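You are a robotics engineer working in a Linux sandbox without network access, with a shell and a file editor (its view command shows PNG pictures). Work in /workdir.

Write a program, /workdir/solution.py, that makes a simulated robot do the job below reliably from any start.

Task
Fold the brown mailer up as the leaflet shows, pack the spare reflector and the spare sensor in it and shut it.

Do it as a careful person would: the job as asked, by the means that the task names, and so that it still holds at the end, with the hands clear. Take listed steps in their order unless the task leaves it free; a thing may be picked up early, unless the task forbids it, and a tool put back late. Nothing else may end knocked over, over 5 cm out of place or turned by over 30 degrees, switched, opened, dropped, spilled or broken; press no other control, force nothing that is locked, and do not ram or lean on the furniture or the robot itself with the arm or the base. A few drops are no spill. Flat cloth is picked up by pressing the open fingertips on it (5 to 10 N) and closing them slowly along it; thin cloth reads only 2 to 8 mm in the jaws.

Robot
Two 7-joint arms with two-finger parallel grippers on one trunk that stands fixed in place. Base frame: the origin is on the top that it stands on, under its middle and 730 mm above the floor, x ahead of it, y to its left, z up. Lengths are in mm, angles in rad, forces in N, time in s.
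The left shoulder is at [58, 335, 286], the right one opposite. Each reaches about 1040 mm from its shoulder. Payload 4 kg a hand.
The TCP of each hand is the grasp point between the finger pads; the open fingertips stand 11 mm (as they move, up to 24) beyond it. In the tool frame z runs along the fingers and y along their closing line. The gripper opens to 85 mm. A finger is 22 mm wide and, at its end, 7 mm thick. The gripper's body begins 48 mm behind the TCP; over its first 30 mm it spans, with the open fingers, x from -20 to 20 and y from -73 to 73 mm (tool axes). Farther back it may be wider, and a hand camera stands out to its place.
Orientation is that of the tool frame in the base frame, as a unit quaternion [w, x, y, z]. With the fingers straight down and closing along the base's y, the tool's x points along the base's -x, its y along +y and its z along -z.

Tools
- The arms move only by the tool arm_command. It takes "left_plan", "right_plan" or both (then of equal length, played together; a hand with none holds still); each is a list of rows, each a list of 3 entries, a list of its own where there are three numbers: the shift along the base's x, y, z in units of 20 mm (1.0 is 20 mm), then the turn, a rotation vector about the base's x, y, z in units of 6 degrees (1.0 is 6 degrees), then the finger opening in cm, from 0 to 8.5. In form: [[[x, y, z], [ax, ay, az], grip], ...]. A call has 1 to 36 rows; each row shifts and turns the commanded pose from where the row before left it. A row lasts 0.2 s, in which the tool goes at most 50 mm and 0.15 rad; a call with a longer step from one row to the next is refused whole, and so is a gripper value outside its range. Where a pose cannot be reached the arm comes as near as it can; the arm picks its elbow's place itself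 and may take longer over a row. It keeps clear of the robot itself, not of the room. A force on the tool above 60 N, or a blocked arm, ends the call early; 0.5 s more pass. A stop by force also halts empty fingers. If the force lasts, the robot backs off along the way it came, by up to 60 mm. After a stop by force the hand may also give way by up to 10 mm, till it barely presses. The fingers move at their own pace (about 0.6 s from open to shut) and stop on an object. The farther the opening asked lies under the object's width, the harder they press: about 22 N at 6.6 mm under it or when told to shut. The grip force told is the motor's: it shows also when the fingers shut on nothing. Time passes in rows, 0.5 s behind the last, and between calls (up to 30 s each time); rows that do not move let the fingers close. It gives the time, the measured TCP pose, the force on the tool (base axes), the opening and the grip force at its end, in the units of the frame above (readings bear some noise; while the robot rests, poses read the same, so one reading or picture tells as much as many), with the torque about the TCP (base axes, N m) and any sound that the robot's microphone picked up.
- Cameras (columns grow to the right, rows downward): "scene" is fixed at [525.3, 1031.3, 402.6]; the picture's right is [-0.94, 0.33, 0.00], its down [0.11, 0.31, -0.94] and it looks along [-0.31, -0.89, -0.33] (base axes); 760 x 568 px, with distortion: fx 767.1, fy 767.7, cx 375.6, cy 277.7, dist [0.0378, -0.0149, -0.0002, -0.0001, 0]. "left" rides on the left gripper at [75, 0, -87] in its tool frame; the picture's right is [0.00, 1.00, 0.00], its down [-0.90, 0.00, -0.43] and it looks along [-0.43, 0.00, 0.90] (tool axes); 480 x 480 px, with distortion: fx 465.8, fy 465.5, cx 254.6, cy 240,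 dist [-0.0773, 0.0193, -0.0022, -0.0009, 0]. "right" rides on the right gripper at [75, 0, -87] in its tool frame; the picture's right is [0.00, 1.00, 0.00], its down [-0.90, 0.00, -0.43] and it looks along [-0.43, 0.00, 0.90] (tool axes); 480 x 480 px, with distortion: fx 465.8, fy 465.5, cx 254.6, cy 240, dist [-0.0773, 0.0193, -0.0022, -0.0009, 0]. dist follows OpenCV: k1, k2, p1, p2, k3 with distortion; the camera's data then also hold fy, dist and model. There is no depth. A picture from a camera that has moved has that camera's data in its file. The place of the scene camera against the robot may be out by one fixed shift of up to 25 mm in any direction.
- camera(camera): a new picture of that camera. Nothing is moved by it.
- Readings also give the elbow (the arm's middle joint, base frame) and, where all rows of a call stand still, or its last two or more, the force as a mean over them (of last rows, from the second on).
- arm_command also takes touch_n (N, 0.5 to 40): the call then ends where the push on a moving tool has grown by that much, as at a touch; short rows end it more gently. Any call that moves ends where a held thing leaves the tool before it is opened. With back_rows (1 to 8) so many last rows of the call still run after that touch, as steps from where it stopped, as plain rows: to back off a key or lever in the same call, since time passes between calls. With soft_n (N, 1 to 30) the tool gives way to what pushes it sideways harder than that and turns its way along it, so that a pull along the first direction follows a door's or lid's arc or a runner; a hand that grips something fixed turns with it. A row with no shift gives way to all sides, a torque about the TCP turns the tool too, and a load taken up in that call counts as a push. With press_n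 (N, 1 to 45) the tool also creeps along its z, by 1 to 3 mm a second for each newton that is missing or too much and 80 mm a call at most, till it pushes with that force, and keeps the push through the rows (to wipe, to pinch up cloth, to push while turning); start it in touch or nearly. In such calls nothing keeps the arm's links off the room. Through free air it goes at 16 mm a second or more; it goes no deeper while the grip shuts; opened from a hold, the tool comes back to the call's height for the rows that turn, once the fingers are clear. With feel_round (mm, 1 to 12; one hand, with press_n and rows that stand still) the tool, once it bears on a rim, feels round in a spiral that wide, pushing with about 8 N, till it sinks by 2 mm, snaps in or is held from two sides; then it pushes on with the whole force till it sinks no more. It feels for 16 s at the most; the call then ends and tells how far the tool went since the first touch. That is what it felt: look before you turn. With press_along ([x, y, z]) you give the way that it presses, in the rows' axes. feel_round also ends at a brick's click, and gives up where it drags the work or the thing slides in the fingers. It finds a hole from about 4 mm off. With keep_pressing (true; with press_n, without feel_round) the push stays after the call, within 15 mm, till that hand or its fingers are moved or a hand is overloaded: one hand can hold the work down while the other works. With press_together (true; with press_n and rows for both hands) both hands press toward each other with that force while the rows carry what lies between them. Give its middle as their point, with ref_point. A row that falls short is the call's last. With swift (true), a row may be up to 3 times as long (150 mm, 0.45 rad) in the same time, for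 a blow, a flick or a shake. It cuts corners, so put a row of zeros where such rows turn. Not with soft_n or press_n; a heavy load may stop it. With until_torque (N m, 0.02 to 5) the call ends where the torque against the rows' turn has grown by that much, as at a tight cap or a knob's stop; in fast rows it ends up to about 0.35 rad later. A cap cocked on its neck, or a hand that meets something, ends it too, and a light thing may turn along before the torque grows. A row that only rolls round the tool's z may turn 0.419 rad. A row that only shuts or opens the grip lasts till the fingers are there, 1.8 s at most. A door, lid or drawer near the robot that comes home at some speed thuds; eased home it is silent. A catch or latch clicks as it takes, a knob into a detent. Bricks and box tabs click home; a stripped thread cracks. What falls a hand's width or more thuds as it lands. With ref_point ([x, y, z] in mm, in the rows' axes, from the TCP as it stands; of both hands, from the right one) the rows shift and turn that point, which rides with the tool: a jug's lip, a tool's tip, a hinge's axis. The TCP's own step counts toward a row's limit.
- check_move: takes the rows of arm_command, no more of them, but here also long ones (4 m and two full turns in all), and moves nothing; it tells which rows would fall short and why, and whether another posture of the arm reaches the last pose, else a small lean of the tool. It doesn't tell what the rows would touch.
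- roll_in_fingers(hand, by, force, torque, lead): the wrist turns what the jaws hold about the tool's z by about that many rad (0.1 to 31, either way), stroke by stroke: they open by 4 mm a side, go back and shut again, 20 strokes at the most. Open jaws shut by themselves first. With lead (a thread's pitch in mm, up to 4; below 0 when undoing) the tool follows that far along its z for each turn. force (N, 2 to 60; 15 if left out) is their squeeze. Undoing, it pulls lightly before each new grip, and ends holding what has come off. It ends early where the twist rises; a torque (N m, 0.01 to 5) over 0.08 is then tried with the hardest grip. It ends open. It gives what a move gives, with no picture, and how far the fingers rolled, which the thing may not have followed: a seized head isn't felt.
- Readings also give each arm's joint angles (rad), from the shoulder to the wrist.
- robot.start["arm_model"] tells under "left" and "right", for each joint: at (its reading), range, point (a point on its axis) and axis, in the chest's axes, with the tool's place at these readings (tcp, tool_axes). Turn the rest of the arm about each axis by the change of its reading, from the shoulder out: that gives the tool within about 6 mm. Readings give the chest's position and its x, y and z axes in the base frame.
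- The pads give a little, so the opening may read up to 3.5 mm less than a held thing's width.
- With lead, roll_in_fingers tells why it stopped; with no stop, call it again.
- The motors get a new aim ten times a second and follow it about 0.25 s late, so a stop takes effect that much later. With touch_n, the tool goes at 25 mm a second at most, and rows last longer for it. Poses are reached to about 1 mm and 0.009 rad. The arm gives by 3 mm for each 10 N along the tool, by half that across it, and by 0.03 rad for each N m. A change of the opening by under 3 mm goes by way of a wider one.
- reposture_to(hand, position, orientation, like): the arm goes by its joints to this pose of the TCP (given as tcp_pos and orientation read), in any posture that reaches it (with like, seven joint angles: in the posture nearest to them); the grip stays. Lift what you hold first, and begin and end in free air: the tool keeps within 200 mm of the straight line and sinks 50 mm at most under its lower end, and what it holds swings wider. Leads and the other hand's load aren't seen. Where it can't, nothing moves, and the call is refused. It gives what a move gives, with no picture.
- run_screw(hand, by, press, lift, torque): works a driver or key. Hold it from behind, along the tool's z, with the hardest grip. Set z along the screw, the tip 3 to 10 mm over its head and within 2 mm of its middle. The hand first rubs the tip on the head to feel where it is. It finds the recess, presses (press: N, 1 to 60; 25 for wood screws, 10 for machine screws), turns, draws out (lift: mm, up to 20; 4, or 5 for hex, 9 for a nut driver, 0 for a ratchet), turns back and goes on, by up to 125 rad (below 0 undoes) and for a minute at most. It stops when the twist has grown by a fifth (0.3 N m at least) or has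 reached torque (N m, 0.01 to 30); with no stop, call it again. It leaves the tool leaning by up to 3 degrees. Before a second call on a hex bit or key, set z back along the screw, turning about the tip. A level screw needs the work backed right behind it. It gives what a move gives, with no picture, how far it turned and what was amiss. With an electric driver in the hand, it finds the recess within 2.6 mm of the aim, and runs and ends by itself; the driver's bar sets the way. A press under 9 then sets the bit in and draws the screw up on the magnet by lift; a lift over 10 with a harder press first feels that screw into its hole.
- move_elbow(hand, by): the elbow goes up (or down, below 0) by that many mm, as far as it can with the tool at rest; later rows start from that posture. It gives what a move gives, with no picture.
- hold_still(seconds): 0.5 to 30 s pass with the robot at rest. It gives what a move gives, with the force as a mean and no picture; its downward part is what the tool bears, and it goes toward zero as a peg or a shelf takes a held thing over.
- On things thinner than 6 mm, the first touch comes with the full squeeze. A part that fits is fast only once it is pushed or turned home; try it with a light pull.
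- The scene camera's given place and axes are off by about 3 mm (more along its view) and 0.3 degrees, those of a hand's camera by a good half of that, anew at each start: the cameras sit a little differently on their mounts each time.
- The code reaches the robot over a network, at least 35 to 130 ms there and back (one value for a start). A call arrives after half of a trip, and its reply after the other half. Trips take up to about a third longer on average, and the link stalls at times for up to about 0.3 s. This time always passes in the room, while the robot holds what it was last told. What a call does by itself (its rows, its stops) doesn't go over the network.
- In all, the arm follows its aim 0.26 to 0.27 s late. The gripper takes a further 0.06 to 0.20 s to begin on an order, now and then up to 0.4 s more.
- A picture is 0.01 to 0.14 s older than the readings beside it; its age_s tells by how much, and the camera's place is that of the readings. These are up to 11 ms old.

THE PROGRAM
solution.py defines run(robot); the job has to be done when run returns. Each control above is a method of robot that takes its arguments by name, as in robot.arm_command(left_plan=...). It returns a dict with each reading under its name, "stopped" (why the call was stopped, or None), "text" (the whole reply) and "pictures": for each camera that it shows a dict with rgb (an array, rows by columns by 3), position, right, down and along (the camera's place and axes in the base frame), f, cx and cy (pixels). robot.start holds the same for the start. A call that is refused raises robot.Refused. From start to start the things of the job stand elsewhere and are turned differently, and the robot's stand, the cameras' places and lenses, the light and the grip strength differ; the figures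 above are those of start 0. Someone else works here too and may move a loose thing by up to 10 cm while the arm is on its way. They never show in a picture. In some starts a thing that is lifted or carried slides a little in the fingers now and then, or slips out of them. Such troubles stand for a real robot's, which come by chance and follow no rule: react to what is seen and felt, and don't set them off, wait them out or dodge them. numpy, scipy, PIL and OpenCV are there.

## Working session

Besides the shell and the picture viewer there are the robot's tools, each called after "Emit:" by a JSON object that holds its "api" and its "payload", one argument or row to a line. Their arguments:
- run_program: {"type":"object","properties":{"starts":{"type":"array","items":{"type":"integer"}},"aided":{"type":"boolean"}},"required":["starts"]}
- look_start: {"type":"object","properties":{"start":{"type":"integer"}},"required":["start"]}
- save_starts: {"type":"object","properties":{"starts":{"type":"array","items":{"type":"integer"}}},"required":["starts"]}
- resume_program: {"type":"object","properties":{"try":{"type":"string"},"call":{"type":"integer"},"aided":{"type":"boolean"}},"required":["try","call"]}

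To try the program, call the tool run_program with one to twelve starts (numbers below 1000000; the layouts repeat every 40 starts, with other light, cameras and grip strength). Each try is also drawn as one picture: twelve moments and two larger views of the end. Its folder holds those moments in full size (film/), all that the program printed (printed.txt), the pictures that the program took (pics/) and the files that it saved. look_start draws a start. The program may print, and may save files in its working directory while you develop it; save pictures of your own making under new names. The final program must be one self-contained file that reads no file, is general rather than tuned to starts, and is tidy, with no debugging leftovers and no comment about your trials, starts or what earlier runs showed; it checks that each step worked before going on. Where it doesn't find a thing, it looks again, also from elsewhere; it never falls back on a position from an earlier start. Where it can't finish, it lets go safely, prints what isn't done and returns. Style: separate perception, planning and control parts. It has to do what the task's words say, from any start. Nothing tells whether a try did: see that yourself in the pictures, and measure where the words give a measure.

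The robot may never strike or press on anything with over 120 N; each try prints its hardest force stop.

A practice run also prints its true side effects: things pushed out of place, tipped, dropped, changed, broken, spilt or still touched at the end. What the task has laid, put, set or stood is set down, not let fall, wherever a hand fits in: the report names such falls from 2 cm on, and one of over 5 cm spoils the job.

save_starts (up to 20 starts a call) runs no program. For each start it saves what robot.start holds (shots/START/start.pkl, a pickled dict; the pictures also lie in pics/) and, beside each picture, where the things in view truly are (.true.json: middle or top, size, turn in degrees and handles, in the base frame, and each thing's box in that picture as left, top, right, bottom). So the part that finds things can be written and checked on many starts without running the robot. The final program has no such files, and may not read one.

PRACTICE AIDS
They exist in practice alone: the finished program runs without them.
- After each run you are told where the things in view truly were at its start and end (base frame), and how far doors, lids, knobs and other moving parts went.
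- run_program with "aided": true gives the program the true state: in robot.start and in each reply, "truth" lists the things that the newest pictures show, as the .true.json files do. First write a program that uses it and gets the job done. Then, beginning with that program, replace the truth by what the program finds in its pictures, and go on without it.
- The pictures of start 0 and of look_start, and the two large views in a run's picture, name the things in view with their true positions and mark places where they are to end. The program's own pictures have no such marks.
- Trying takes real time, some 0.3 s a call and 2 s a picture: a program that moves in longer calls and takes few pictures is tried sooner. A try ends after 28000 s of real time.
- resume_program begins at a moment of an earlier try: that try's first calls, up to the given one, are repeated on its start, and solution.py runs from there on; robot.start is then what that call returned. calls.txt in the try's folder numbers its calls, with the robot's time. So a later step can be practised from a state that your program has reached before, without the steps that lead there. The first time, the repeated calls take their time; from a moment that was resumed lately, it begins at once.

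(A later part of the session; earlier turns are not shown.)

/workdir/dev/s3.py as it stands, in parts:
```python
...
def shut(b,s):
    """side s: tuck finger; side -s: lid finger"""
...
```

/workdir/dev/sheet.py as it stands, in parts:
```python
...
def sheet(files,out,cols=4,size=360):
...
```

View /workdir/runs/090_start300/film.png

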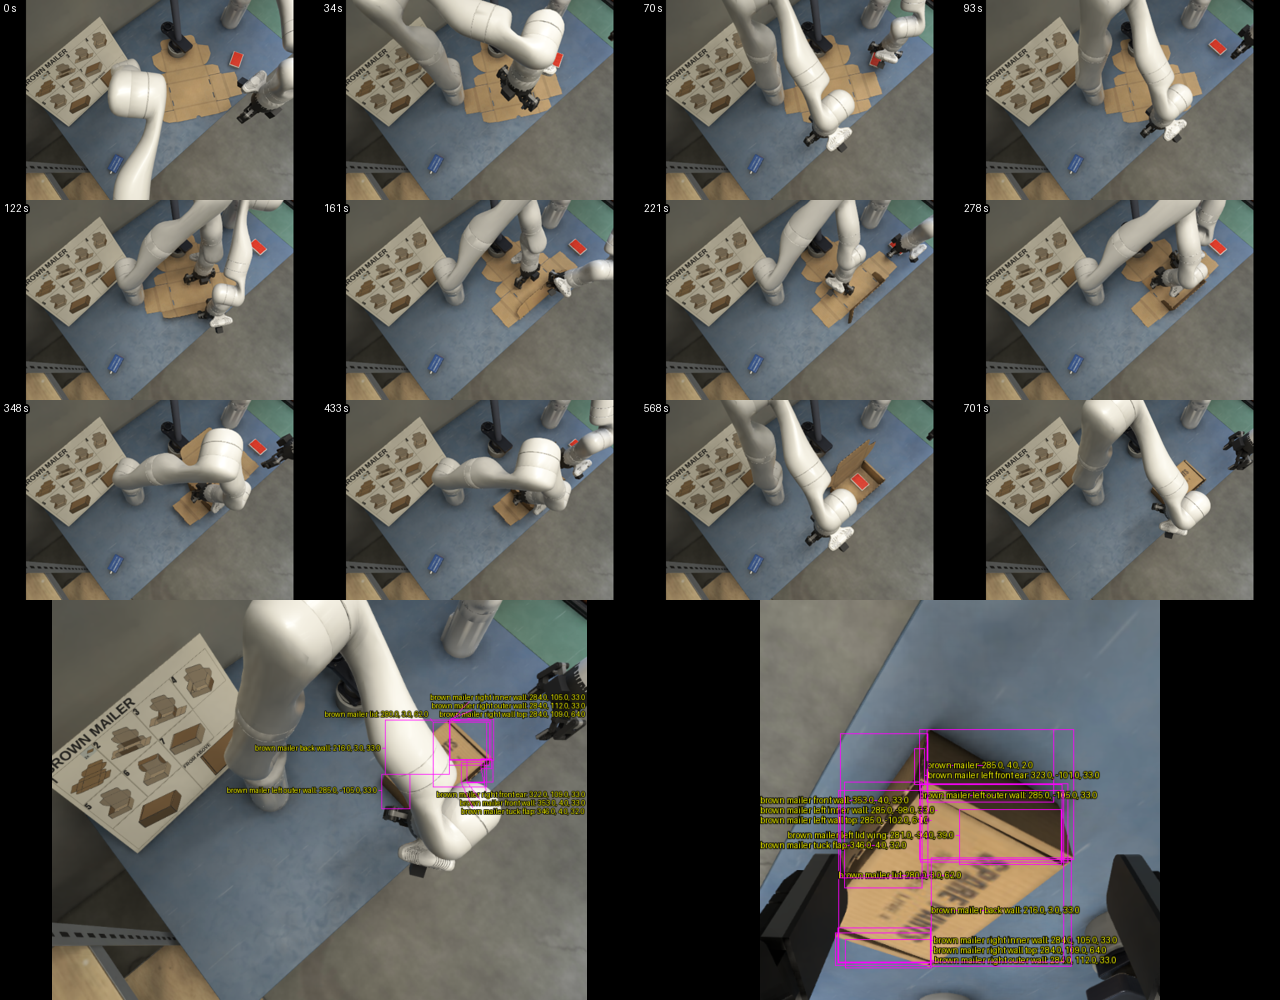

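```bash
cd /workdir; cat dev/sheet.py; ls runs/090_start300 runs/090_start300/pics runs/090_start300/film | tr '\n' ' '; for s in 300 332 347; do echo; echo == $s; grep -n -i "left the tool\|thud\|slip" runs/090_start$s/calls.txt | cut -c1-260; done; head -c 900 runs/090_start300/calls.txt
```

```text
import sys,glob,cv2,numpy as np
def sheet(files,out,cols=4,size=360):
    ims=[]
    for f in files:
        im=cv2.imread(f) if isinstance(f,str) else f
        h,w=im.shape[:2]; k=size/max(h,w); im=cv2.resize(im,(int(w*k),int(h*k)),interpolation=cv2.INTER_AREA)
        c=np.zeros((size,size,3),np.uint8); c[:im.shape[0],:im.shape[1]]=im
        if isinstance(f,str): cv2.putText(c,f.split('/')[-1][:-4],(3,14),0,0.45,(0,255,255),1)
        ims.append(c)
    while len(ims)%cols: ims.append(ims[0]*0)
    cv2.imwrite(out,np.vstack([np.hstack(ims[i:i+cols]) for i in range(0,len(ims),cols)]))
if __name__=='__main__':
    sheet(sys.argv[3:],'/workdir/pics/a.png',int(sys.argv[1]),int(sys.argv[2]))
runs/090_start300: calls.txt film film.png pics printed.txt solution.py  runs/090_start300/film: 00_0s.png 01_34s.png 02_70s.png 03_93s.png 04_122s.png 05_161s.png 06_221s.png 07_278s.png 08_348s.png 09_433s.png 10_568s.png 11_701s.png  runs/090_start300/pics: 000_left.json 000_left.png 000_right.json 000_right.png 000_scene.json 000_scene.png 007_left.json 007_left.png 008_right.json 008_right.png 017_left.json 017_left.png 018_right.json 018_right.png 020_left.json 020_left.png 021_right.json 021_right.png 034_left.json 034_left.png 043_left.json 043_left.png 059_left.json 059_left.png 067_left.json 067_left.png 080_left.json 080_left.png 088_left.json 088_left.png 089_right.json 089_right.png 094_left.json 094_left.png 116_left.json 116_left.png 117_right.json 117_right.png 123_right.json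 123_right.png 144_left.json 144_left.png 145_right.json 145_right.png 156_left.json 156_left.png 167_left.json 167_left.png 179_left.json 179_left.png 210_right.json 210_right.png 236_left.json 236_left.png 237_right.json 237_right.png 245_left.json 245_left.png 252_left.json 252_left.png 254_left.json 254_left.png 255_right.json 255_right.png 261_left.json 261_left.png 268_left.json 268_left.png 273_right.json 273_right.png 280_right.json 280_right.png 282_left.json 282_left.png 283_right.json 283_right.png 294_left.json 294_left.png 295_right.json 295_right.png 327_left.json 327_left.png 328_right.json 328_right.png 
== 300

== 332

== 347
1 13.5 s arm_command
2 14.3 s arm_command
3 22.5 s reposture_to
4 27.0 s arm_command
5 27.1 s camera
6 27.2 s camera
7 28.1 s arm_command
8 32.9 s reposture_to
9 33.7 s arm_command
10 38.4 s reposture_to
11 41.0 s arm_command
12 41.1 s camera
13 41.2 s camera
14 45.3 s arm_command
15 45.4 s camera
16 45.5 s camera
17 48.1 s arm_command
18 54.0 s reposture_to
19 56.3 s arm_command
20 57.1 s arm_command
21 63.1 s reposture_to
22 65.4 s arm_command
23 66.1 s check_move
24 69.9 s arm_command
25 70.0 s camera
26 71.3 s arm_command
27 73.6 s arm_command
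28 75.6 s arm_command
29 79.5 s arm_command
30 82.4 s arm_command
31 85.8 s arm_command
32 85.9 s camera
33 87.6 s arm_command
34 89.1 s reposture_to
35 90.4 s arm_command
36 91.7 s reposture_to
37 93.2 s arm_command
38 93.8 s check_move
39 99.5 s arm_command
40 102.5 s arm_command
41 105.0 s arm_command
42 106.4 s arm_command
43 107.2 s arm_co
```

```bash
cd /workdir && cat > dev/ends.py <<'EOF'
import sys,glob,cv2
sys.path.insert(0,'/workdir/dev'); from sheet import sheet
run=sys.argv[1]
def lab(f):
    im=cv2.imread(f); cv2.putText(im,f.split('/')[-3]+' '+f.split('/')[-1][:-4],(4,22),0,0.7,(0,255,255),2); return im
A,B=[],[]
for d in sorted(glob.glob(f'/workdir/runs/{run}_start*')):
    p=sorted(glob.glob(d+'/pics/*.png'))
    A.append(lab(p[-6])); B.append(lab(p[-2]))
sheet(A,'/workdir/pics/packed.png',4,380); sheet(B,'/workdir/pics/shut.png',4,380)
EOF
python3 dev/ends.py 090
```

```text
(no output)
```

View /workdir/pics/packed.png

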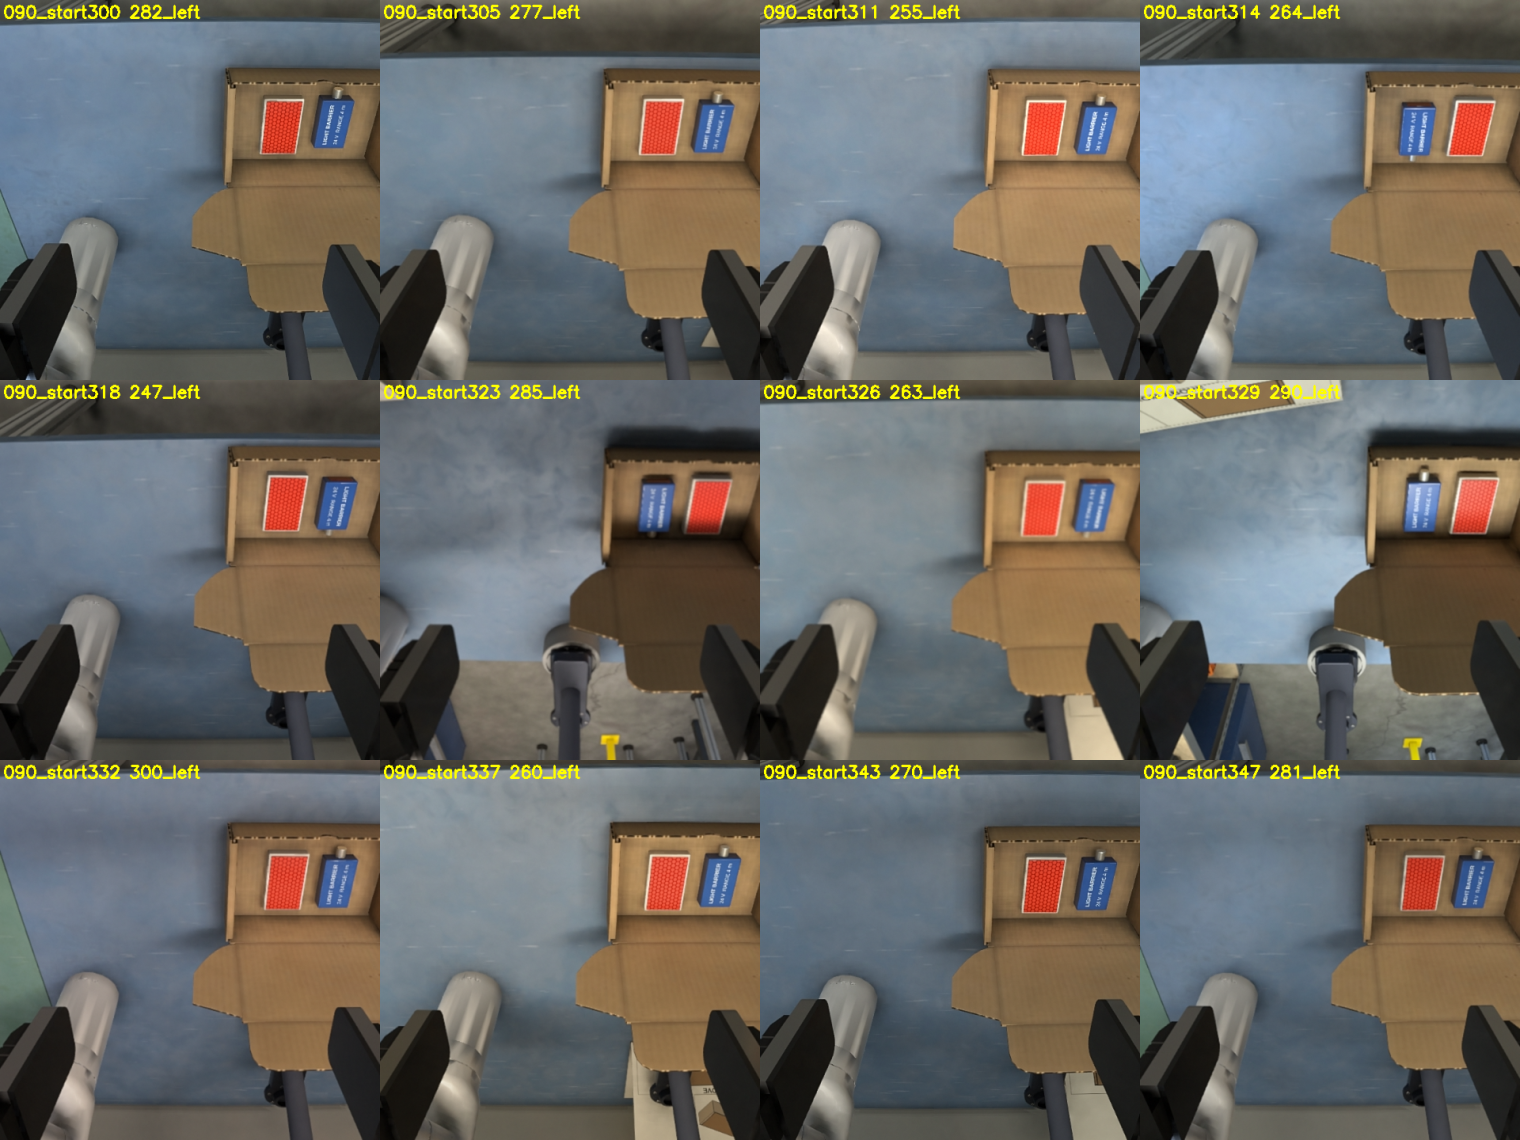

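View /workdir/pics/shut.png

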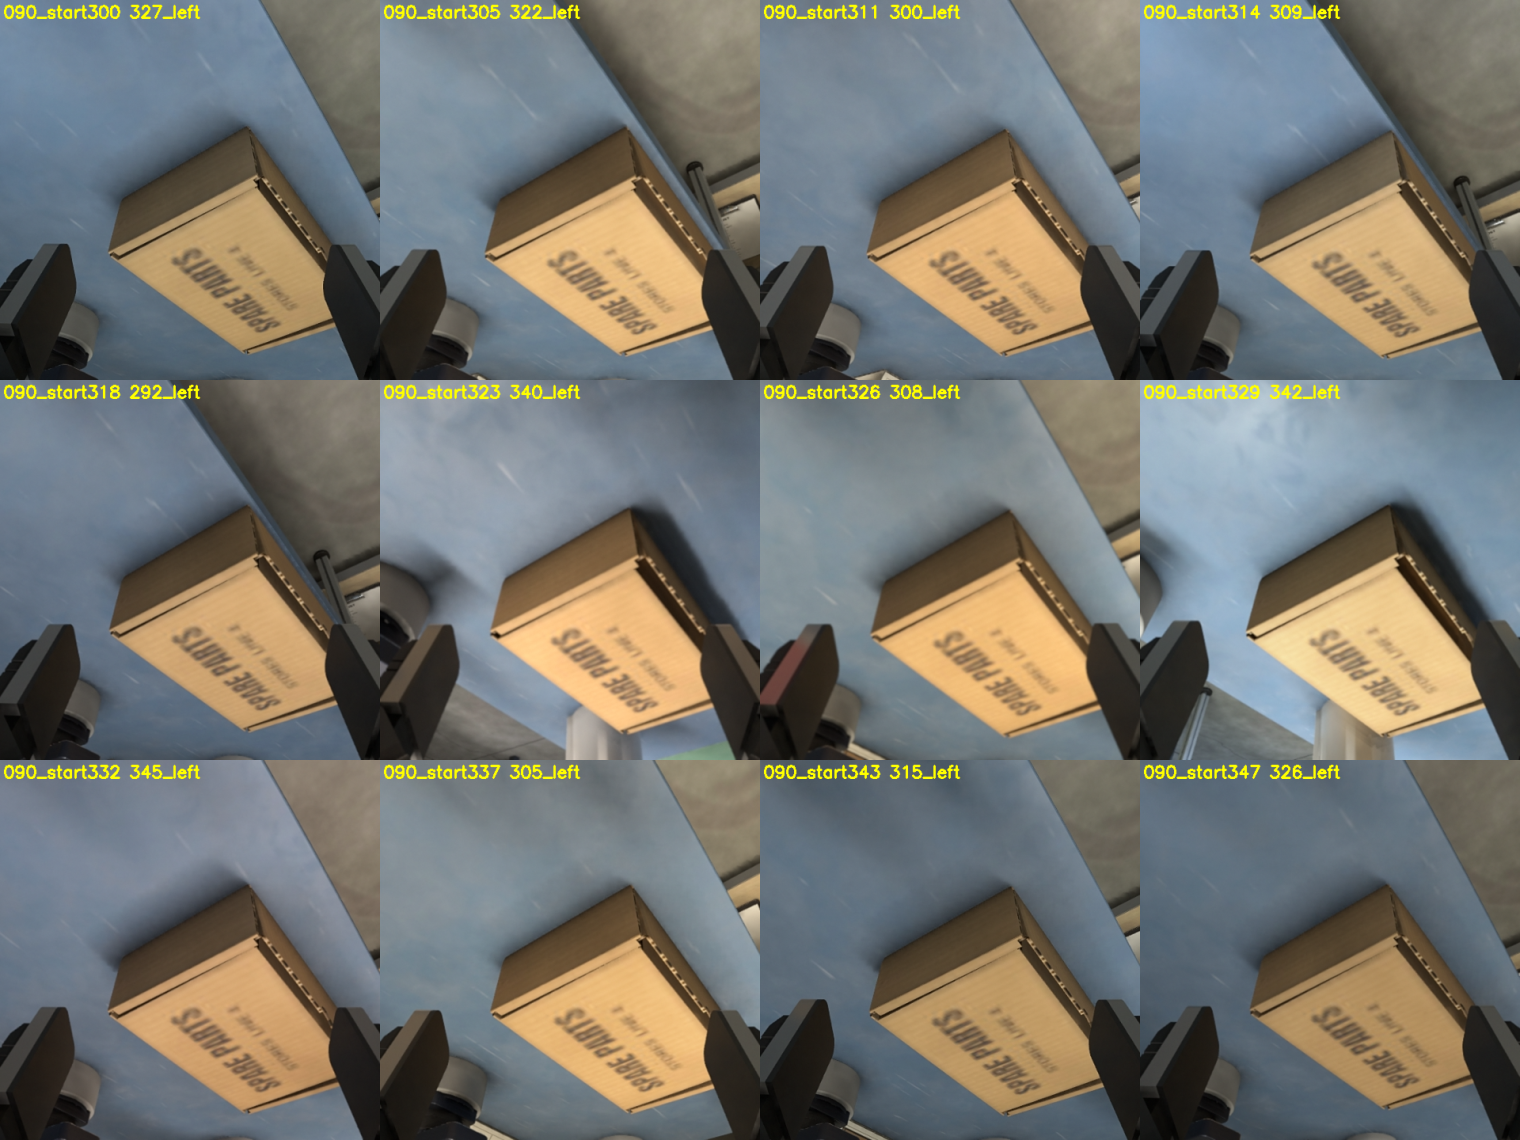

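```bash
cd /workdir; cp -r src keep/src_090; for s in 332 347; do ls runs/090_start$s/pics/*.png | xargs -n1 basename | tr '\n' ' '; echo; done; python3 dev/sheet.py 6 250 runs/090_start300/pics/{245_left,252_left,254_left,255_right,261_left,268_left}.png $(ls runs/090_start332/pics/*.png | tail -12 | head -6) $(ls runs/090_start347/pics/*.png | tail -12 | head -6)  $(ls runs/090_start332/pics/*.png | sed -n 10,15p)
```

```text
000_left.png 000_right.png 000_scene.png 008_left.png 009_right.png 017_left.png 018_right.png 021_left.png 022_right.png 029_right.png 036_left.png 045_left.png 048_left.png 049_right.png 056_left.png 065_left.png 080_left.png 088_left.png 100_left.png 108_left.png 109_right.png 114_left.png 135_left.png 136_right.png 141_right.png 162_left.png 163_right.png 174_left.png 184_left.png 197_left.png 229_right.png 256_left.png 257_right.png 262_left.png 270_left.png 274_right.png 282_right.png 284_left.png 285_right.png 290_right.png 298_right.png 300_left.png 301_right.png 312_left.png 313_right.png 345_left.png 346_right.png 
000_left.png 000_right.png 000_scene.png 007_left.png 008_right.png 014_left.png 015_right.png 017_left.png 018_right.png 025_right.png 033_left.png 042_left.png 058_left.png 066_left.png 078_left.png 086_left.png 087_right.png 092_left.png 114_left.png 115_right.png 120_right.png 141_left.png 142_right.png 154_left.png 164_left.png 176_left.png 208_right.png 237_left.png 238_right.png 243_left.png 251_left.png 255_right.png 263_right.png 265_left.png 266_right.png 271_right.png 279_right.png 281_left.png 282_right.png 293_left.png 294_right.png 326_left.png 327_right.png 
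```

View /workdir/pics/a.png

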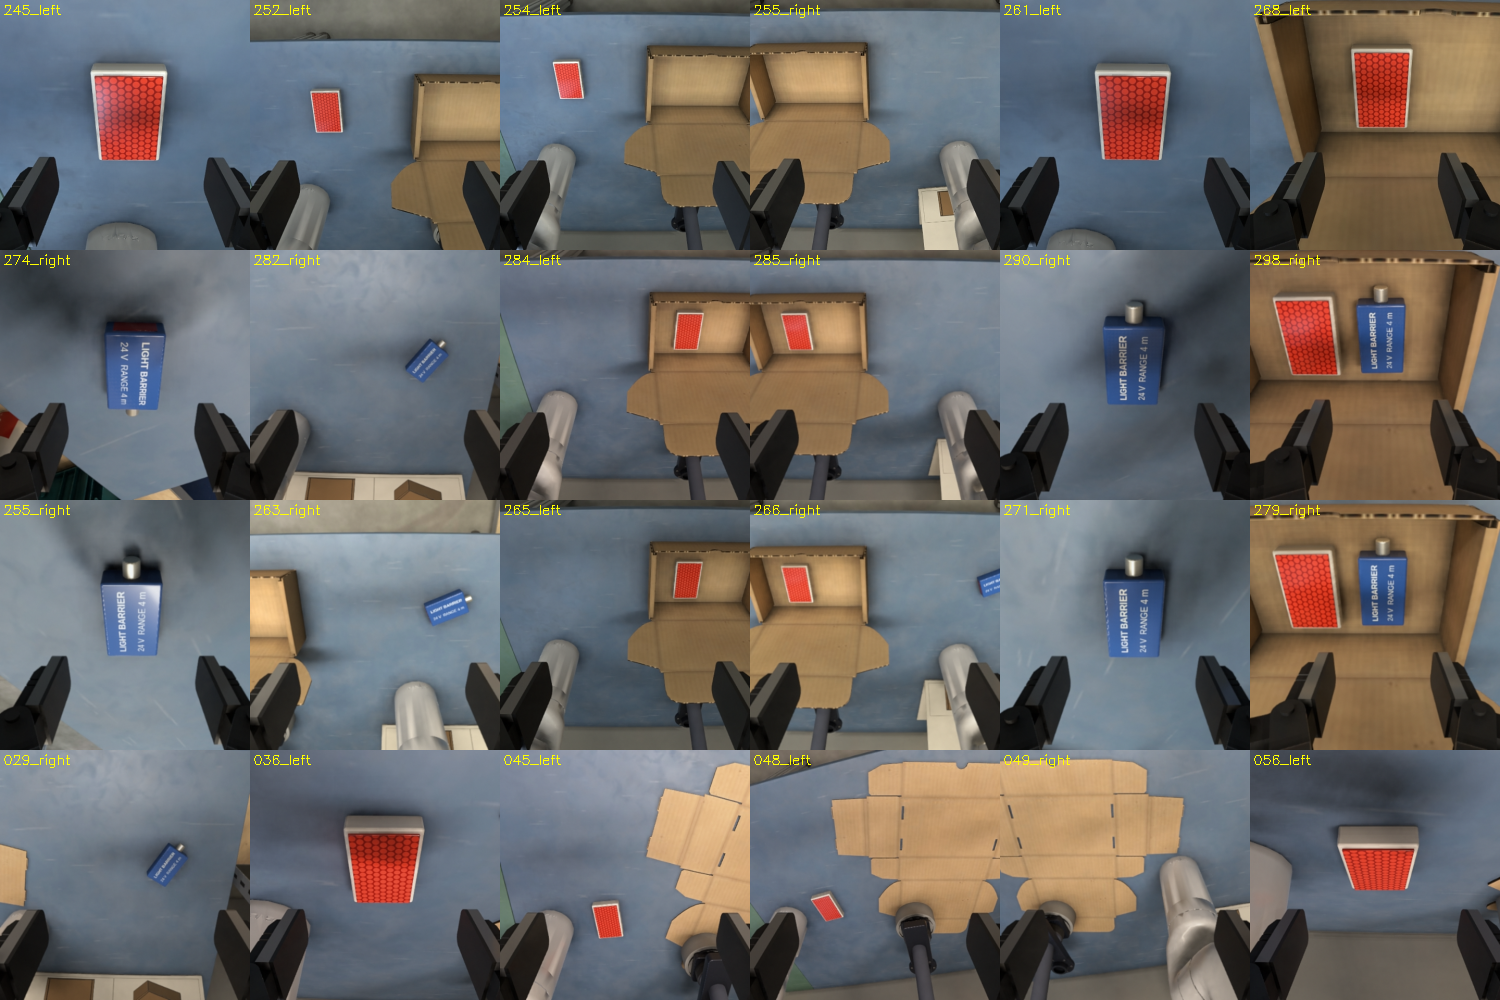

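Emit:
{"api": "run_program", "payload": {
  "starts": [400,401,402,404,405,407,408,410,411,413,414,415],
  "aided": false
}}

```text
start 400: the program ran to its end; ended at 691 s after 270 calls; force stops 0; side effects: none; picture: runs/091_start400/film.png
truly, at the start (base frame, mm): brown mailer middle [258.0, 75.0, 2.0], turned 58.0 degrees; spare reflector middle [244.0, 467.0, 9.0], turned -116.0 degrees; brown mailer inside top [254.0, 77.0, 3.0], turned 58.0 degrees; spare sensor middle [95.0, -134.0, 11.0], turned -32.0 degrees; brown mailer front wall middle [340.0, 22.0, 2.0], turned to 0.0 degrees (shut 90.0, open 0.0); brown mailer right front ear middle [412.0, 137.0, 2.0], turned to -0.0 degrees (shut 90.0, open 0.0); brown mailer right outer wall middle [333.0, 193.0, 2.0], turned to 0.0 degrees (shut 90.0, open 0.0); brown mailer right wall top middle [352.0, 222.0, 2.0], turned to 0.0 degrees (shut 90.0, open 0.0); brown mailer left front ear middle [267.0, -91.0, 2.0], turned to -0.0 degrees (shut 90.0, open 0.0); brown mailer right inner wall middle [370.0, 251.0, 2.0], turned to 0.0 degrees (shut 90.0, open 0.0); brown mailer back wall middle [175.0, 128.0, 2.0], turned to -0.0 degrees (shut 90.0, open 0.0); brown mailer left outer wall middle [183.0, -43.0, 2.0], turned to 0.0 degrees (shut 90.0, open 0.0); brown mailer right back ear middle [249.0, 240.0, 2.0], turned to 0.0 degrees (shut 90.0, open 0.0); brown mailer left wall top middle [164.0, -73.0, 2.0], turned to 0.0 degrees (shut 90.0, open 0.0); brown mailer left back ear middle [104.0, 13.0, 2.0], turned to 0.0 degrees (shut 90.0, open 0.0); brown mailer left inner wall middle [145.0, -102.0, 2.0], turned to 0.0 degrees (shut 90.0, open 0.0)
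truly, at the end (base frame, mm): brown mailer middle [278.0, 2.0, 2.0], turned 89.0 degrees; brown mailer right wall top middle [280.0, 107.0, 64.0], turned to 91.9 degrees (shut 90.0, open 0.0); brown mailer left wall top middle [277.0, -104.0, 64.0], turned to 91.0 degrees (shut 90.0, open 0.0); brown mailer left front ear middle [315.0, -104.0, 33.0], turned to 89.6 degrees (shut 90.0, open 0.0); brown mailer right front ear middle [318.0, 106.0, 33.0], turned to 89.6 degrees (shut 90.0, open 0.0); brown mailer left outer wall middle [277.0, -107.0, 33.0], turned to 89.5 degrees (shut 90.0, open 0.0); brown mailer right outer wall middle [280.0, 110.0, 33.0], turned to 89.5 degrees (shut 90.0, open 0.0); brown mailer right lid wing middle [274.0, 99.0, 38.0], turned to 89.0 degrees (shut 90.0, open 0.0); brown mailer left lid wing middle [272.0, -96.0, 38.0], turned to 89.0 degrees (shut 90.0, open 0.0); brown mailer left inner wall middle [277.0, -100.0, 33.0], turned to 88.3 degrees (shut 90.0, open 0.0); brown mailer right inner wall middle [280.0, 103.0, 33.0], turned to 87.4 degrees (shut 90.0, open 0.0); brown mailer lid middle [272.0, 2.0, 62.0], turned to 96.1 degrees (shut 90.0, open 0.0); brown mailer front wall middle [347.0, 1.0, 33.0], turned to 86.8 degrees (shut 90.0, open 0.0); brown mailer tuck flap middle [339.0, 1.0, 32.0], turned to 82.8 degrees (shut 90.0, open 0.0); brown mailer back wall middle [210.0, 2.0, 33.0], turned to 85.9 degrees (shut 90.0, open 0.0)
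truly, parts that move: brown mailer front wall turns from 90 (shut) to 0 (open) degrees: 0 at the start, 0 to 161.9 on the way, 86.8 at the end; brown mailer right front ear turns from 90 (shut) to 0 (open) degrees: -0 at the start, -78.8 to 169.7 on the way, 89.6 at the end; brown mailer right outer wall turns from 90 (shut) to 0 (open) degrees: 0 at the start, -0.1 to 90.4 on the way, 89.5 at the end; brown mailer right wall top turns from 90 (shut) to 0 (open) degrees: 0 at the start, -0.1 to 95.2 on the way, 91.9 at the end; brown mailer left front ear turns from 90 (shut) to 0 (open) degrees: -0 at the start, -78.8 to 165.9 on the way, 89.6 at the end; brown mailer right inner wall turns from 90 (shut) to 0 (open) degrees: 0 at the start, 0 to 110.3 on the way, 87.4 at the end; brown mailer back wall turns from 90 (shut) to 0 (open) degrees: -0 at the start, -0 to 87.2 on the way, 85.9 at the end; brown mailer left outer wall turns from 90 (shut) to 0 (open) degrees: 0 at the start, -0.1 to 90.4 on the way, 89.5 at the end
Done: the mailer is folded, packed and shut.

start 401: the program ran to its end; ended at 682 s after 271 calls; force stops 0; side effects: none; picture: runs/091_start401/film.png
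truly, at the start (base frame, mm): brown mailer middle [258.0, -129.0, 2.0], turned 106.0 degrees; spare reflector middle [48.0, 200.0, 9.0], turned -154.0 degrees; brown mailer inside top [254.0, -130.0, 3.0], turned 106.0 degrees; spare sensor middle [272.0, -446.0, 11.0], turned -43.0 degrees; brown mailer left inner wall middle [314.0, -330.0, 2.0], turned to 0.0 degrees (shut 90.0, open 0.0); brown mailer left wall top middle [305.0, -297.0, 2.0], turned to 0.0 degrees (shut 90.0, open 0.0); brown mailer left front ear middle [388.0, -233.0, 2.0], turned to -0.0 degrees (shut 90.0, open 0.0); brown mailer left outer wall middle [296.0, -264.0, 2.0], turned to 0.0 degrees (shut 90.0, open 0.0); brown mailer front wall middle [352.0, -103.0, 2.0], turned to 0.0 degrees (shut 90.0, open 0.0); brown mailer right front ear middle [315.0, 27.0, 2.0], turned to -0.0 degrees (shut 90.0, open 0.0); brown mailer left back ear middle [201.0, -285.0, 2.0], turned to 0.0 degrees (shut 90.0, open 0.0); brown mailer right outer wall middle [220.0, 6.0, 2.0], turned to 0.0 degrees (shut 90.0, open 0.0); brown mailer right wall top middle [211.0, 39.0, 2.0], turned to 0.0 degrees (shut 90.0, open 0.0); brown mailer left lid wing middle [102.0, -298.0, 2.0], turned to 0.0 degrees (shut 90.0, open 0.0); brown mailer right inner wall middle [202.0, 72.0, 2.0], turned to 0.0 degrees (shut 90.0, open 0.0)
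truly, at the end (base frame, mm): brown mailer middle [282.0, 0.0, 2.0], turned 90.0 degrees; brown mailer left wall top middle [282.0, -106.0, 64.0], turned to 91.7 degrees (shut 90.0, open 0.0); brown mailer right wall top middle [282.0, 105.0, 64.0], turned to 92.4 degrees (shut 90.0, open 0.0); brown mailer left front ear middle [321.0, -106.0, 33.0], turned to 89.6 degrees (shut 90.0, open 0.0); brown mailer right front ear middle [321.0, 105.0, 33.0], turned to 89.6 degrees (shut 90.0, open 0.0); brown mailer left outer wall middle [282.0, -109.0, 33.0], turned to 89.5 degrees (shut 90.0, open 0.0); brown mailer right outer wall middle [282.0, 108.0, 33.0], turned to 89.5 degrees (shut 90.0, open 0.0); brown mailer left lid wing middle [279.0, -98.0, 39.0], turned to 89.0 degrees (shut 90.0, open 0.0); brown mailer right lid wing middle [279.0, 97.0, 39.0], turned to 89.0 degrees (shut 90.0, open 0.0); brown mailer left inner wall middle [282.0, -102.0, 33.0], turned to 87.6 degrees (shut 90.0, open 0.0); brown mailer right inner wall middle [282.0, 101.0, 33.0], turned to 87.0 degrees (shut 90.0, open 0.0); brown mailer lid middle [278.0, 0.0, 62.0], turned to 94.6 degrees (shut 90.0, open 0.0); brown mailer front wall middle [351.0, 0.0, 33.0], turned to 86.6 degrees (shut 90.0, open 0.0); brown mailer tuck flap middle [344.0, 0.0, 32.0], turned to 84.5 degrees (shut 90.0, open 0.0); brown mailer back wall middle [215.0, 0.0, 33.0], turned to 87.4 degrees (shut 90.0, open 0.0)
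truly, parts that move: brown mailer left inner wall turns from 90 (shut) to 0 (open) degrees: 0 at the start, 0 to 103 on the way, 87.6 at the end; brown mailer left wall top turns from 90 (shut) to 0 (open) degrees: 0 at the start, 0 to 94 on the way, 91.7 at the end; brown mailer left front ear turns from 90 (shut) to 0 (open) degrees: -0 at the start, -78.8 to 165.8 on the way, 89.6 at the end; brown mailer left outer wall turns from 90 (shut) to 0 (open) degrees: 0 at the start, -0.1 to 90.4 on the way, 89.5 at the end; brown mailer front wall turns from 90 (shut) to 0 (open) degrees: 0 at the start, 0 to 161.7 on the way, 86.6 at the end; brown mailer right front ear turns from 90 (shut) to 0 (open) degrees: -0 at the start, -78.8 to 170.2 on the way, 89.6 at the end; brown mailer left back ear turns from 90 (shut) to 0 (open) degrees: 0 at the start, 0 to 172 on the way, 89.6 at the end; brown mailer right outer wall turns from 90 (shut) to 0 (open) degrees: 0 at the start, -0.1 to 90.4 on the way, 89.5 at the end
Done: the mailer is folded, packed and shut.

start 402: the program ran to its end; ended at 664 s after 269 calls; force stops 0; side effects: none; picture: runs/091_start402/film.png
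truly, at the start (base frame, mm): brown mailer middle [209.0, -46.0, 2.0], turned 68.0 degrees; spare reflector middle [187.0, 277.0, 9.0], turned -41.0 degrees; brown mailer inside top [205.0, -44.0, 3.0], turned 68.0 degrees; spare sensor middle [290.0, -343.0, 11.0], turned -157.0 degrees; brown mailer right front ear middle [349.0, 43.0, 2.0], turned to -0.0 degrees (shut 90.0, open 0.0); brown mailer right inner wall middle [288.0, 148.0, 2.0], turned to 0.0 degrees (shut 90.0, open 0.0); brown mailer right wall top middle [275.0, 116.0, 2.0], turned to 0.0 degrees (shut 90.0, open 0.0); brown mailer right outer wall middle [262.0, 84.0, 2.0], turned to 0.0 degrees (shut 90.0, open 0.0); brown mailer front wall middle [300.0, -82.0, 2.0], turned to 0.0 degrees (shut 90.0, open 0.0); brown mailer right back ear middle [170.0, 116.0, 2.0], turned to 0.0 degrees (shut 90.0, open 0.0); brown mailer left front ear middle [248.0, -207.0, 2.0], turned to -0.0 degrees (shut 90.0, open 0.0); brown mailer back wall middle [118.0, -9.0, 2.0], turned to -0.0 degrees (shut 90.0, open 0.0)
truly, at the end (base frame, mm): brown mailer middle [282.0, 3.0, 2.0], turned 89.0 degrees; brown mailer right wall top middle [283.0, 108.0, 64.0], turned to 92.2 degrees (shut 90.0, open 0.0); brown mailer left wall top middle [281.0, -102.0, 65.0], turned to 90.9 degrees (shut 90.0, open 0.0); brown mailer left front ear middle [319.0, -102.0, 33.0], turned to 89.6 degrees (shut 90.0, open 0.0); brown mailer right front ear middle [322.0, 108.0, 33.0], turned to 89.6 degrees (shut 90.0, open 0.0); brown mailer right outer wall middle [283.0, 112.0, 33.0], turned to 89.5 degrees (shut 90.0, open 0.0); brown mailer left outer wall middle [281.0, -105.0, 33.0], turned to 89.5 degrees (shut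 90.0, open 0.0); brown mailer right lid wing middle [278.0, 101.0, 38.0], turned to 89.0 degrees (shut 90.0, open 0.0); brown mailer left lid wing middle [276.0, -94.0, 38.0], turned to 89.0 degrees (shut 90.0, open 0.0); brown mailer right inner wall middle [283.0, 105.0, 33.0], turned to 87.1 degrees (shut 90.0, open 0.0); brown mailer left inner wall middle [281.0, -98.0, 33.0], turned to 88.4 degrees (shut 90.0, open 0.0); brown mailer lid middle [276.0, 3.0, 62.0], turned to 96.0 degrees (shut 90.0, open 0.0); brown mailer front wall middle [350.0, 2.0, 33.0], turned to 86.7 degrees (shut 90.0, open 0.0); brown mailer tuck flap middle [343.0, 3.0, 32.0], turned to 83.0 degrees (shut 90.0, open 0.0); brown mailer back wall middle [213.0, 4.0, 33.0], turned to 86.1 degrees (shut 90.0, open 0.0)
truly, parts that move: brown mailer right front ear turns from 90 (shut) to 0 (open) degrees: -0 at the start, -78.8 to 169.6 on the way, 89.6 at the end; brown mailer right inner wall turns from 90 (shut) to 0 (open) degrees: 0 at the start, 0 to 110.5 on the way, 87.1 at the end; brown mailer right wall top turns from 90 (shut) to 0 (open) degrees: 0 at the start, 0 to 96.6 on the way, 92.2 at the end; brown mailer right outer wall turns from 90 (shut) to 0 (open) degrees: 0 at the start, -0.1 to 90.4 on the way, 89.5 at the end; brown mailer front wall turns from 90 (shut) to 0 (open) degrees: 0 at the start, 0 to 161.8 on the way, 86.7 at the end; brown mailer right back ear turns from 90 (shut) to 0 (open) degrees: 0 at the start, 0 to 172 on the way, 89.5 at the end; brown mailer left front ear turns from 90 (shut) to 0 (open) degrees: -0 at the start, -78.8 to 165.7 on the way, 89.6 at the end; brown mailer back wall turns from 90 (shut) to 0 (open) degrees: -0 at the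 start, -0 to 86.9 on the way, 86.1 at the end
Done: the mailer is folded, packed and shut.

start 404: the program ran to its end; ended at 660 s after 265 calls; force stops 0; side effects: none; picture: runs/091_start404/film.png
truly, at the start (base frame, mm): brown mailer middle [202.0, 122.0, 2.0], turned 54.0 degrees; spare reflector middle [192.0, 409.0, 9.0], turned 178.0 degrees; brown mailer inside top [199.0, 125.0, 3.0], turned 54.0 degrees; spare sensor middle [98.0, -193.0, 11.0], turned -145.0 degrees; brown mailer front wall middle [281.0, 65.0, 2.0], turned to 0.0 degrees (shut 90.0, open 0.0); brown mailer right front ear middle [360.0, 175.0, 2.0], turned to -0.0 degrees (shut 90.0, open 0.0); brown mailer left front ear middle [201.0, -44.0, 2.0], turned to -0.0 degrees (shut 90.0, open 0.0); brown mailer right outer wall middle [285.0, 236.0, 2.0], turned to 0.0 degrees (shut 90.0, open 0.0); brown mailer right wall top middle [305.0, 264.0, 2.0], turned to 0.0 degrees (shut 90.0, open 0.0); brown mailer left outer wall middle [120.0, 9.0, 2.0], turned to 0.0 degrees (shut 90.0, open 0.0); brown mailer right inner wall middle [325.0, 292.0, 2.0], turned to 0.0 degrees (shut 90.0, open 0.0); brown mailer left wall top middle [100.0, -19.0, 2.0], turned to 0.0 degrees (shut 90.0, open 0.0); brown mailer back wall middle [123.0, 180.0, 2.0], turned to -0.0 degrees (shut 90.0, open 0.0); brown mailer left inner wall middle [79.0, -47.0, 2.0], turned to 0.0 degrees (shut 90.0, open 0.0); brown mailer right back ear middle [203.0, 288.0, 2.0], turned to 0.0 degrees (shut 90.0, open 0.0); brown mailer left back ear middle [45.0, 70.0, 2.0], turned to 0.0 degrees (shut 90.0, open 0.0)
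truly, at the end (base frame, mm): brown mailer middle [284.0, 0.0, 2.0], turned 90.0 degrees; brown mailer right wall top middle [284.0, 105.0, 65.0], turned to 88.3 degrees (shut 90.0, open 0.0); brown mailer left wall top middle [284.0, -105.0, 65.0], turned to 88.2 degrees (shut 90.0, open 0.0); brown mailer right front ear middle [323.0, 105.0, 34.0], turned to 89.6 degrees (shut 90.0, open 0.0); brown mailer left front ear middle [323.0, -105.0, 34.0], turned to 89.6 degrees (shut 90.0, open 0.0); brown mailer right outer wall middle [284.0, 109.0, 33.0], turned to 89.5 degrees (shut 90.0, open 0.0); brown mailer left outer wall middle [284.0, -108.0, 33.0], turned to 89.5 degrees (shut 90.0, open 0.0); brown mailer right lid wing middle [280.0, 98.0, 39.0], turned to 89.0 degrees (shut 90.0, open 0.0); brown mailer left lid wing middle [280.0, -97.0, 39.0], turned to 89.0 degrees (shut 90.0, open 0.0); brown mailer right inner wall middle [284.0, 102.0, 34.0], turned to 91.1 degrees (shut 90.0, open 0.0); brown mailer left inner wall middle [284.0, -101.0, 34.0], turned to 91.2 degrees (shut 90.0, open 0.0); brown mailer lid middle [279.0, 0.0, 62.0], turned to 95.4 degrees (shut 90.0, open 0.0); brown mailer front wall middle [353.0, 0.0, 33.0], turned to 86.5 degrees (shut 90.0, open 0.0); brown mailer tuck flap middle [346.0, 0.0, 32.0], turned to 83.7 degrees (shut 90.0, open 0.0); brown mailer back wall middle [216.0, 0.0, 33.0], turned to 86.7 degrees (shut 90.0, open 0.0)
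truly, parts that move: brown mailer front wall turns from 90 (shut) to 0 (open) degrees: 0 at the start, 0 to 161.9 on the way, 86.5 at the end; brown mailer right front ear turns from 90 (shut) to 0 (open) degrees: -0 at the start, -78.8 to 169.8 on the way, 89.6 at the end; brown mailer left front ear turns from 90 (shut) to 0 (open) degrees: -0 at the start, -78.8 to 166.2 on the way, 89.6 at the end; brown mailer right outer wall turns from 90 (shut) to 0 (open) degrees: 0 at the start, -0.1 to 90.4 on the way, 89.5 at the end; brown mailer right wall top turns from 90 (shut) to 0 (open) degrees: 0 at the start, 0 to 91.9 on the way, 88.3 at the end; brown mailer left outer wall turns from 90 (shut) to 0 (open) degrees: 0 at the start, -0.1 to 90.4 on the way, 89.5 at the end; brown mailer right inner wall turns from 90 (shut) to 0 (open) degrees: 0 at the start, 0 to 110 on the way, 91.1 at the end; brown mailer left wall top turns from 90 (shut) to 0 (open) degrees: 0 at the start, -0.1 to 90.4 on the way, 88.2 at the end
Done: the mailer is folded, packed and shut.

start 405: the program ran to its end; ended at 671 s after 265 calls; force stops 0; side effects: none; picture: runs/091_start405/film.png
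truly, at the start (base frame, mm): brown mailer middle [275.0, -140.0, 2.0], turned 80.0 degrees; spare reflector middle [343.0, 246.0, 9.0], turned 114.0 degrees; brown mailer inside top [271.0, -139.0, 3.0], turned 80.0 degrees; spare sensor middle [260.0, -510.0, 11.0], turned 31.0 degrees; brown mailer right front ear middle [395.0, -24.0, 2.0], turned to -0.0 degrees (shut 90.0, open 0.0); brown mailer left front ear middle [346.0, -290.0, 2.0], turned to -0.0 degrees (shut 90.0, open 0.0); brown mailer front wall middle [372.0, -157.0, 2.0], turned to 0.0 degrees (shut 90.0, open 0.0); brown mailer left inner wall middle [238.0, -345.0, 2.0], turned to 0.0 degrees (shut 90.0, open 0.0); brown mailer left wall top middle [244.0, -312.0, 2.0], turned to 0.0 degrees (shut 90.0, open 0.0); brown mailer right outer wall middle [300.0, -2.0, 2.0], turned to 0.0 degrees (shut 90.0, open 0.0); brown mailer right wall top middle [307.0, 32.0, 2.0], turned to 0.0 degrees (shut 90.0, open 0.0); brown mailer right inner wall middle [313.0, 66.0, 2.0], turned to 0.0 degrees (shut 90.0, open 0.0); brown mailer left outer wall middle [250.0, -277.0, 2.0], turned to 0.0 degrees (shut 90.0, open 0.0)
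truly, at the end (base frame, mm): brown mailer middle [281.0, 2.0, 2.0], turned 91.0 degrees; brown mailer right wall top middle [279.0, 107.0, 64.0], turned to 92.2 degrees (shut 90.0, open 0.0); brown mailer left wall top middle [282.0, -104.0, 65.0], turned to 90.9 degrees (shut 90.0, open 0.0); brown mailer right front ear middle [317.0, 107.0, 33.0], turned to 89.6 degrees (shut 90.0, open 0.0); brown mailer left front ear middle [321.0, -103.0, 33.0], turned to 89.6 degrees (shut 90.0, open 0.0); brown mailer right outer wall middle [279.0, 110.0, 33.0], turned to 89.6 degrees (shut 90.0, open 0.0); brown mailer left outer wall middle [282.0, -107.0, 33.0], turned to 89.5 degrees (shut 90.0, open 0.0); brown mailer right lid wing middle [276.0, 99.0, 39.0], turned to 89.0 degrees (shut 90.0, open 0.0); brown mailer left lid wing middle [279.0, -96.0, 39.0], turned to 89.0 degrees (shut 90.0, open 0.0); brown mailer right inner wall middle [279.0, 103.0, 33.0], turned to 87.1 degrees (shut 90.0, open 0.0); brown mailer left inner wall middle [282.0, -100.0, 33.0], turned to 88.5 degrees (shut 90.0, open 0.0); brown mailer lid middle [277.0, 2.0, 62.0], turned to 94.1 degrees (shut 90.0, open 0.0); brown mailer front wall middle [349.0, 3.0, 33.0], turned to 87.1 degrees (shut 90.0, open 0.0); brown mailer tuck flap middle [343.0, 3.0, 32.0], turned to 85.1 degrees (shut 90.0, open 0.0); brown mailer back wall middle [213.0, 1.0, 33.0], turned to 87.9 degrees (shut 90.0, open 0.0)
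truly, parts that move: brown mailer right front ear turns from 90 (shut) to 0 (open) degrees: -0 at the start, -78.9 to 171.7 on the way, 89.6 at the end; brown mailer left front ear turns from 90 (shut) to 0 (open) degrees: -0 at the start, -78.9 to 166.9 on the way, 89.6 at the end; brown mailer front wall turns from 90 (shut) to 0 (open) degrees: 0 at the start, 0 to 161.8 on the way, 87.1 at the end; brown mailer left inner wall turns from 90 (shut) to 0 (open) degrees: 0 at the start, 0 to 109.5 on the way, 88.5 at the end; brown mailer left wall top turns from 90 (shut) to 0 (open) degrees: 0 at the start, 0 to 93.9 on the way, 90.9 at the end; brown mailer right outer wall turns from 90 (shut) to 0 (open) degrees: 0 at the start, -0.1 to 90.4 on the way, 89.6 at the end; brown mailer right wall top turns from 90 (shut) to 0 (open) degrees: 0 at the start, 0 to 95.9 on the way, 92.2 at the end; brown mailer right inner wall turns from 90 (shut) to 0 (open) degrees: 0 at the start, 0 to 110.1 on the way, 87.1 at the end
Done: the mailer is folded, packed and shut.

start 407: the program ran to its end; ended at 666 s after 279 calls; force stops 0; side effects: none; picture: runs/091_start407/film.png
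truly, at the start (base frame, mm): brown mailer middle [280.0, 50.0, 2.0], turned 72.0 degrees; spare reflector middle [181.0, 340.0, 9.0], turned -16.0 degrees; brown mailer inside top [276.0, 52.0, 3.0], turned 72.0 degrees; spare sensor middle [208.0, -265.0, 11.0], turned -126.0 degrees; brown mailer left front ear middle [330.0, -108.0, 2.0], turned to -0.0 degrees (shut 90.0, open 0.0); brown mailer front wall middle [373.0, 20.0, 2.0], turned to 0.0 degrees (shut 90.0, open 0.0); brown mailer right inner wall middle [344.0, 249.0, 2.0], turned to 0.0 degrees (shut 90.0, open 0.0); brown mailer right front ear middle [413.0, 149.0, 2.0], turned to -0.0 degrees (shut 90.0, open 0.0); brown mailer left outer wall middle [236.0, -83.0, 2.0], turned to 0.0 degrees (shut 90.0, open 0.0); brown mailer left wall top middle [226.0, -116.0, 2.0], turned to 0.0 degrees (shut 90.0, open 0.0); brown mailer left inner wall middle [215.0, -149.0, 2.0], turned to 0.0 degrees (shut 90.0, open 0.0); brown mailer left back ear middle [146.0, -48.0, 2.0], turned to 0.0 degrees (shut 90.0, open 0.0); brown mailer back wall middle [186.0, 81.0, 2.0], turned to -0.0 degrees (shut 90.0, open 0.0)
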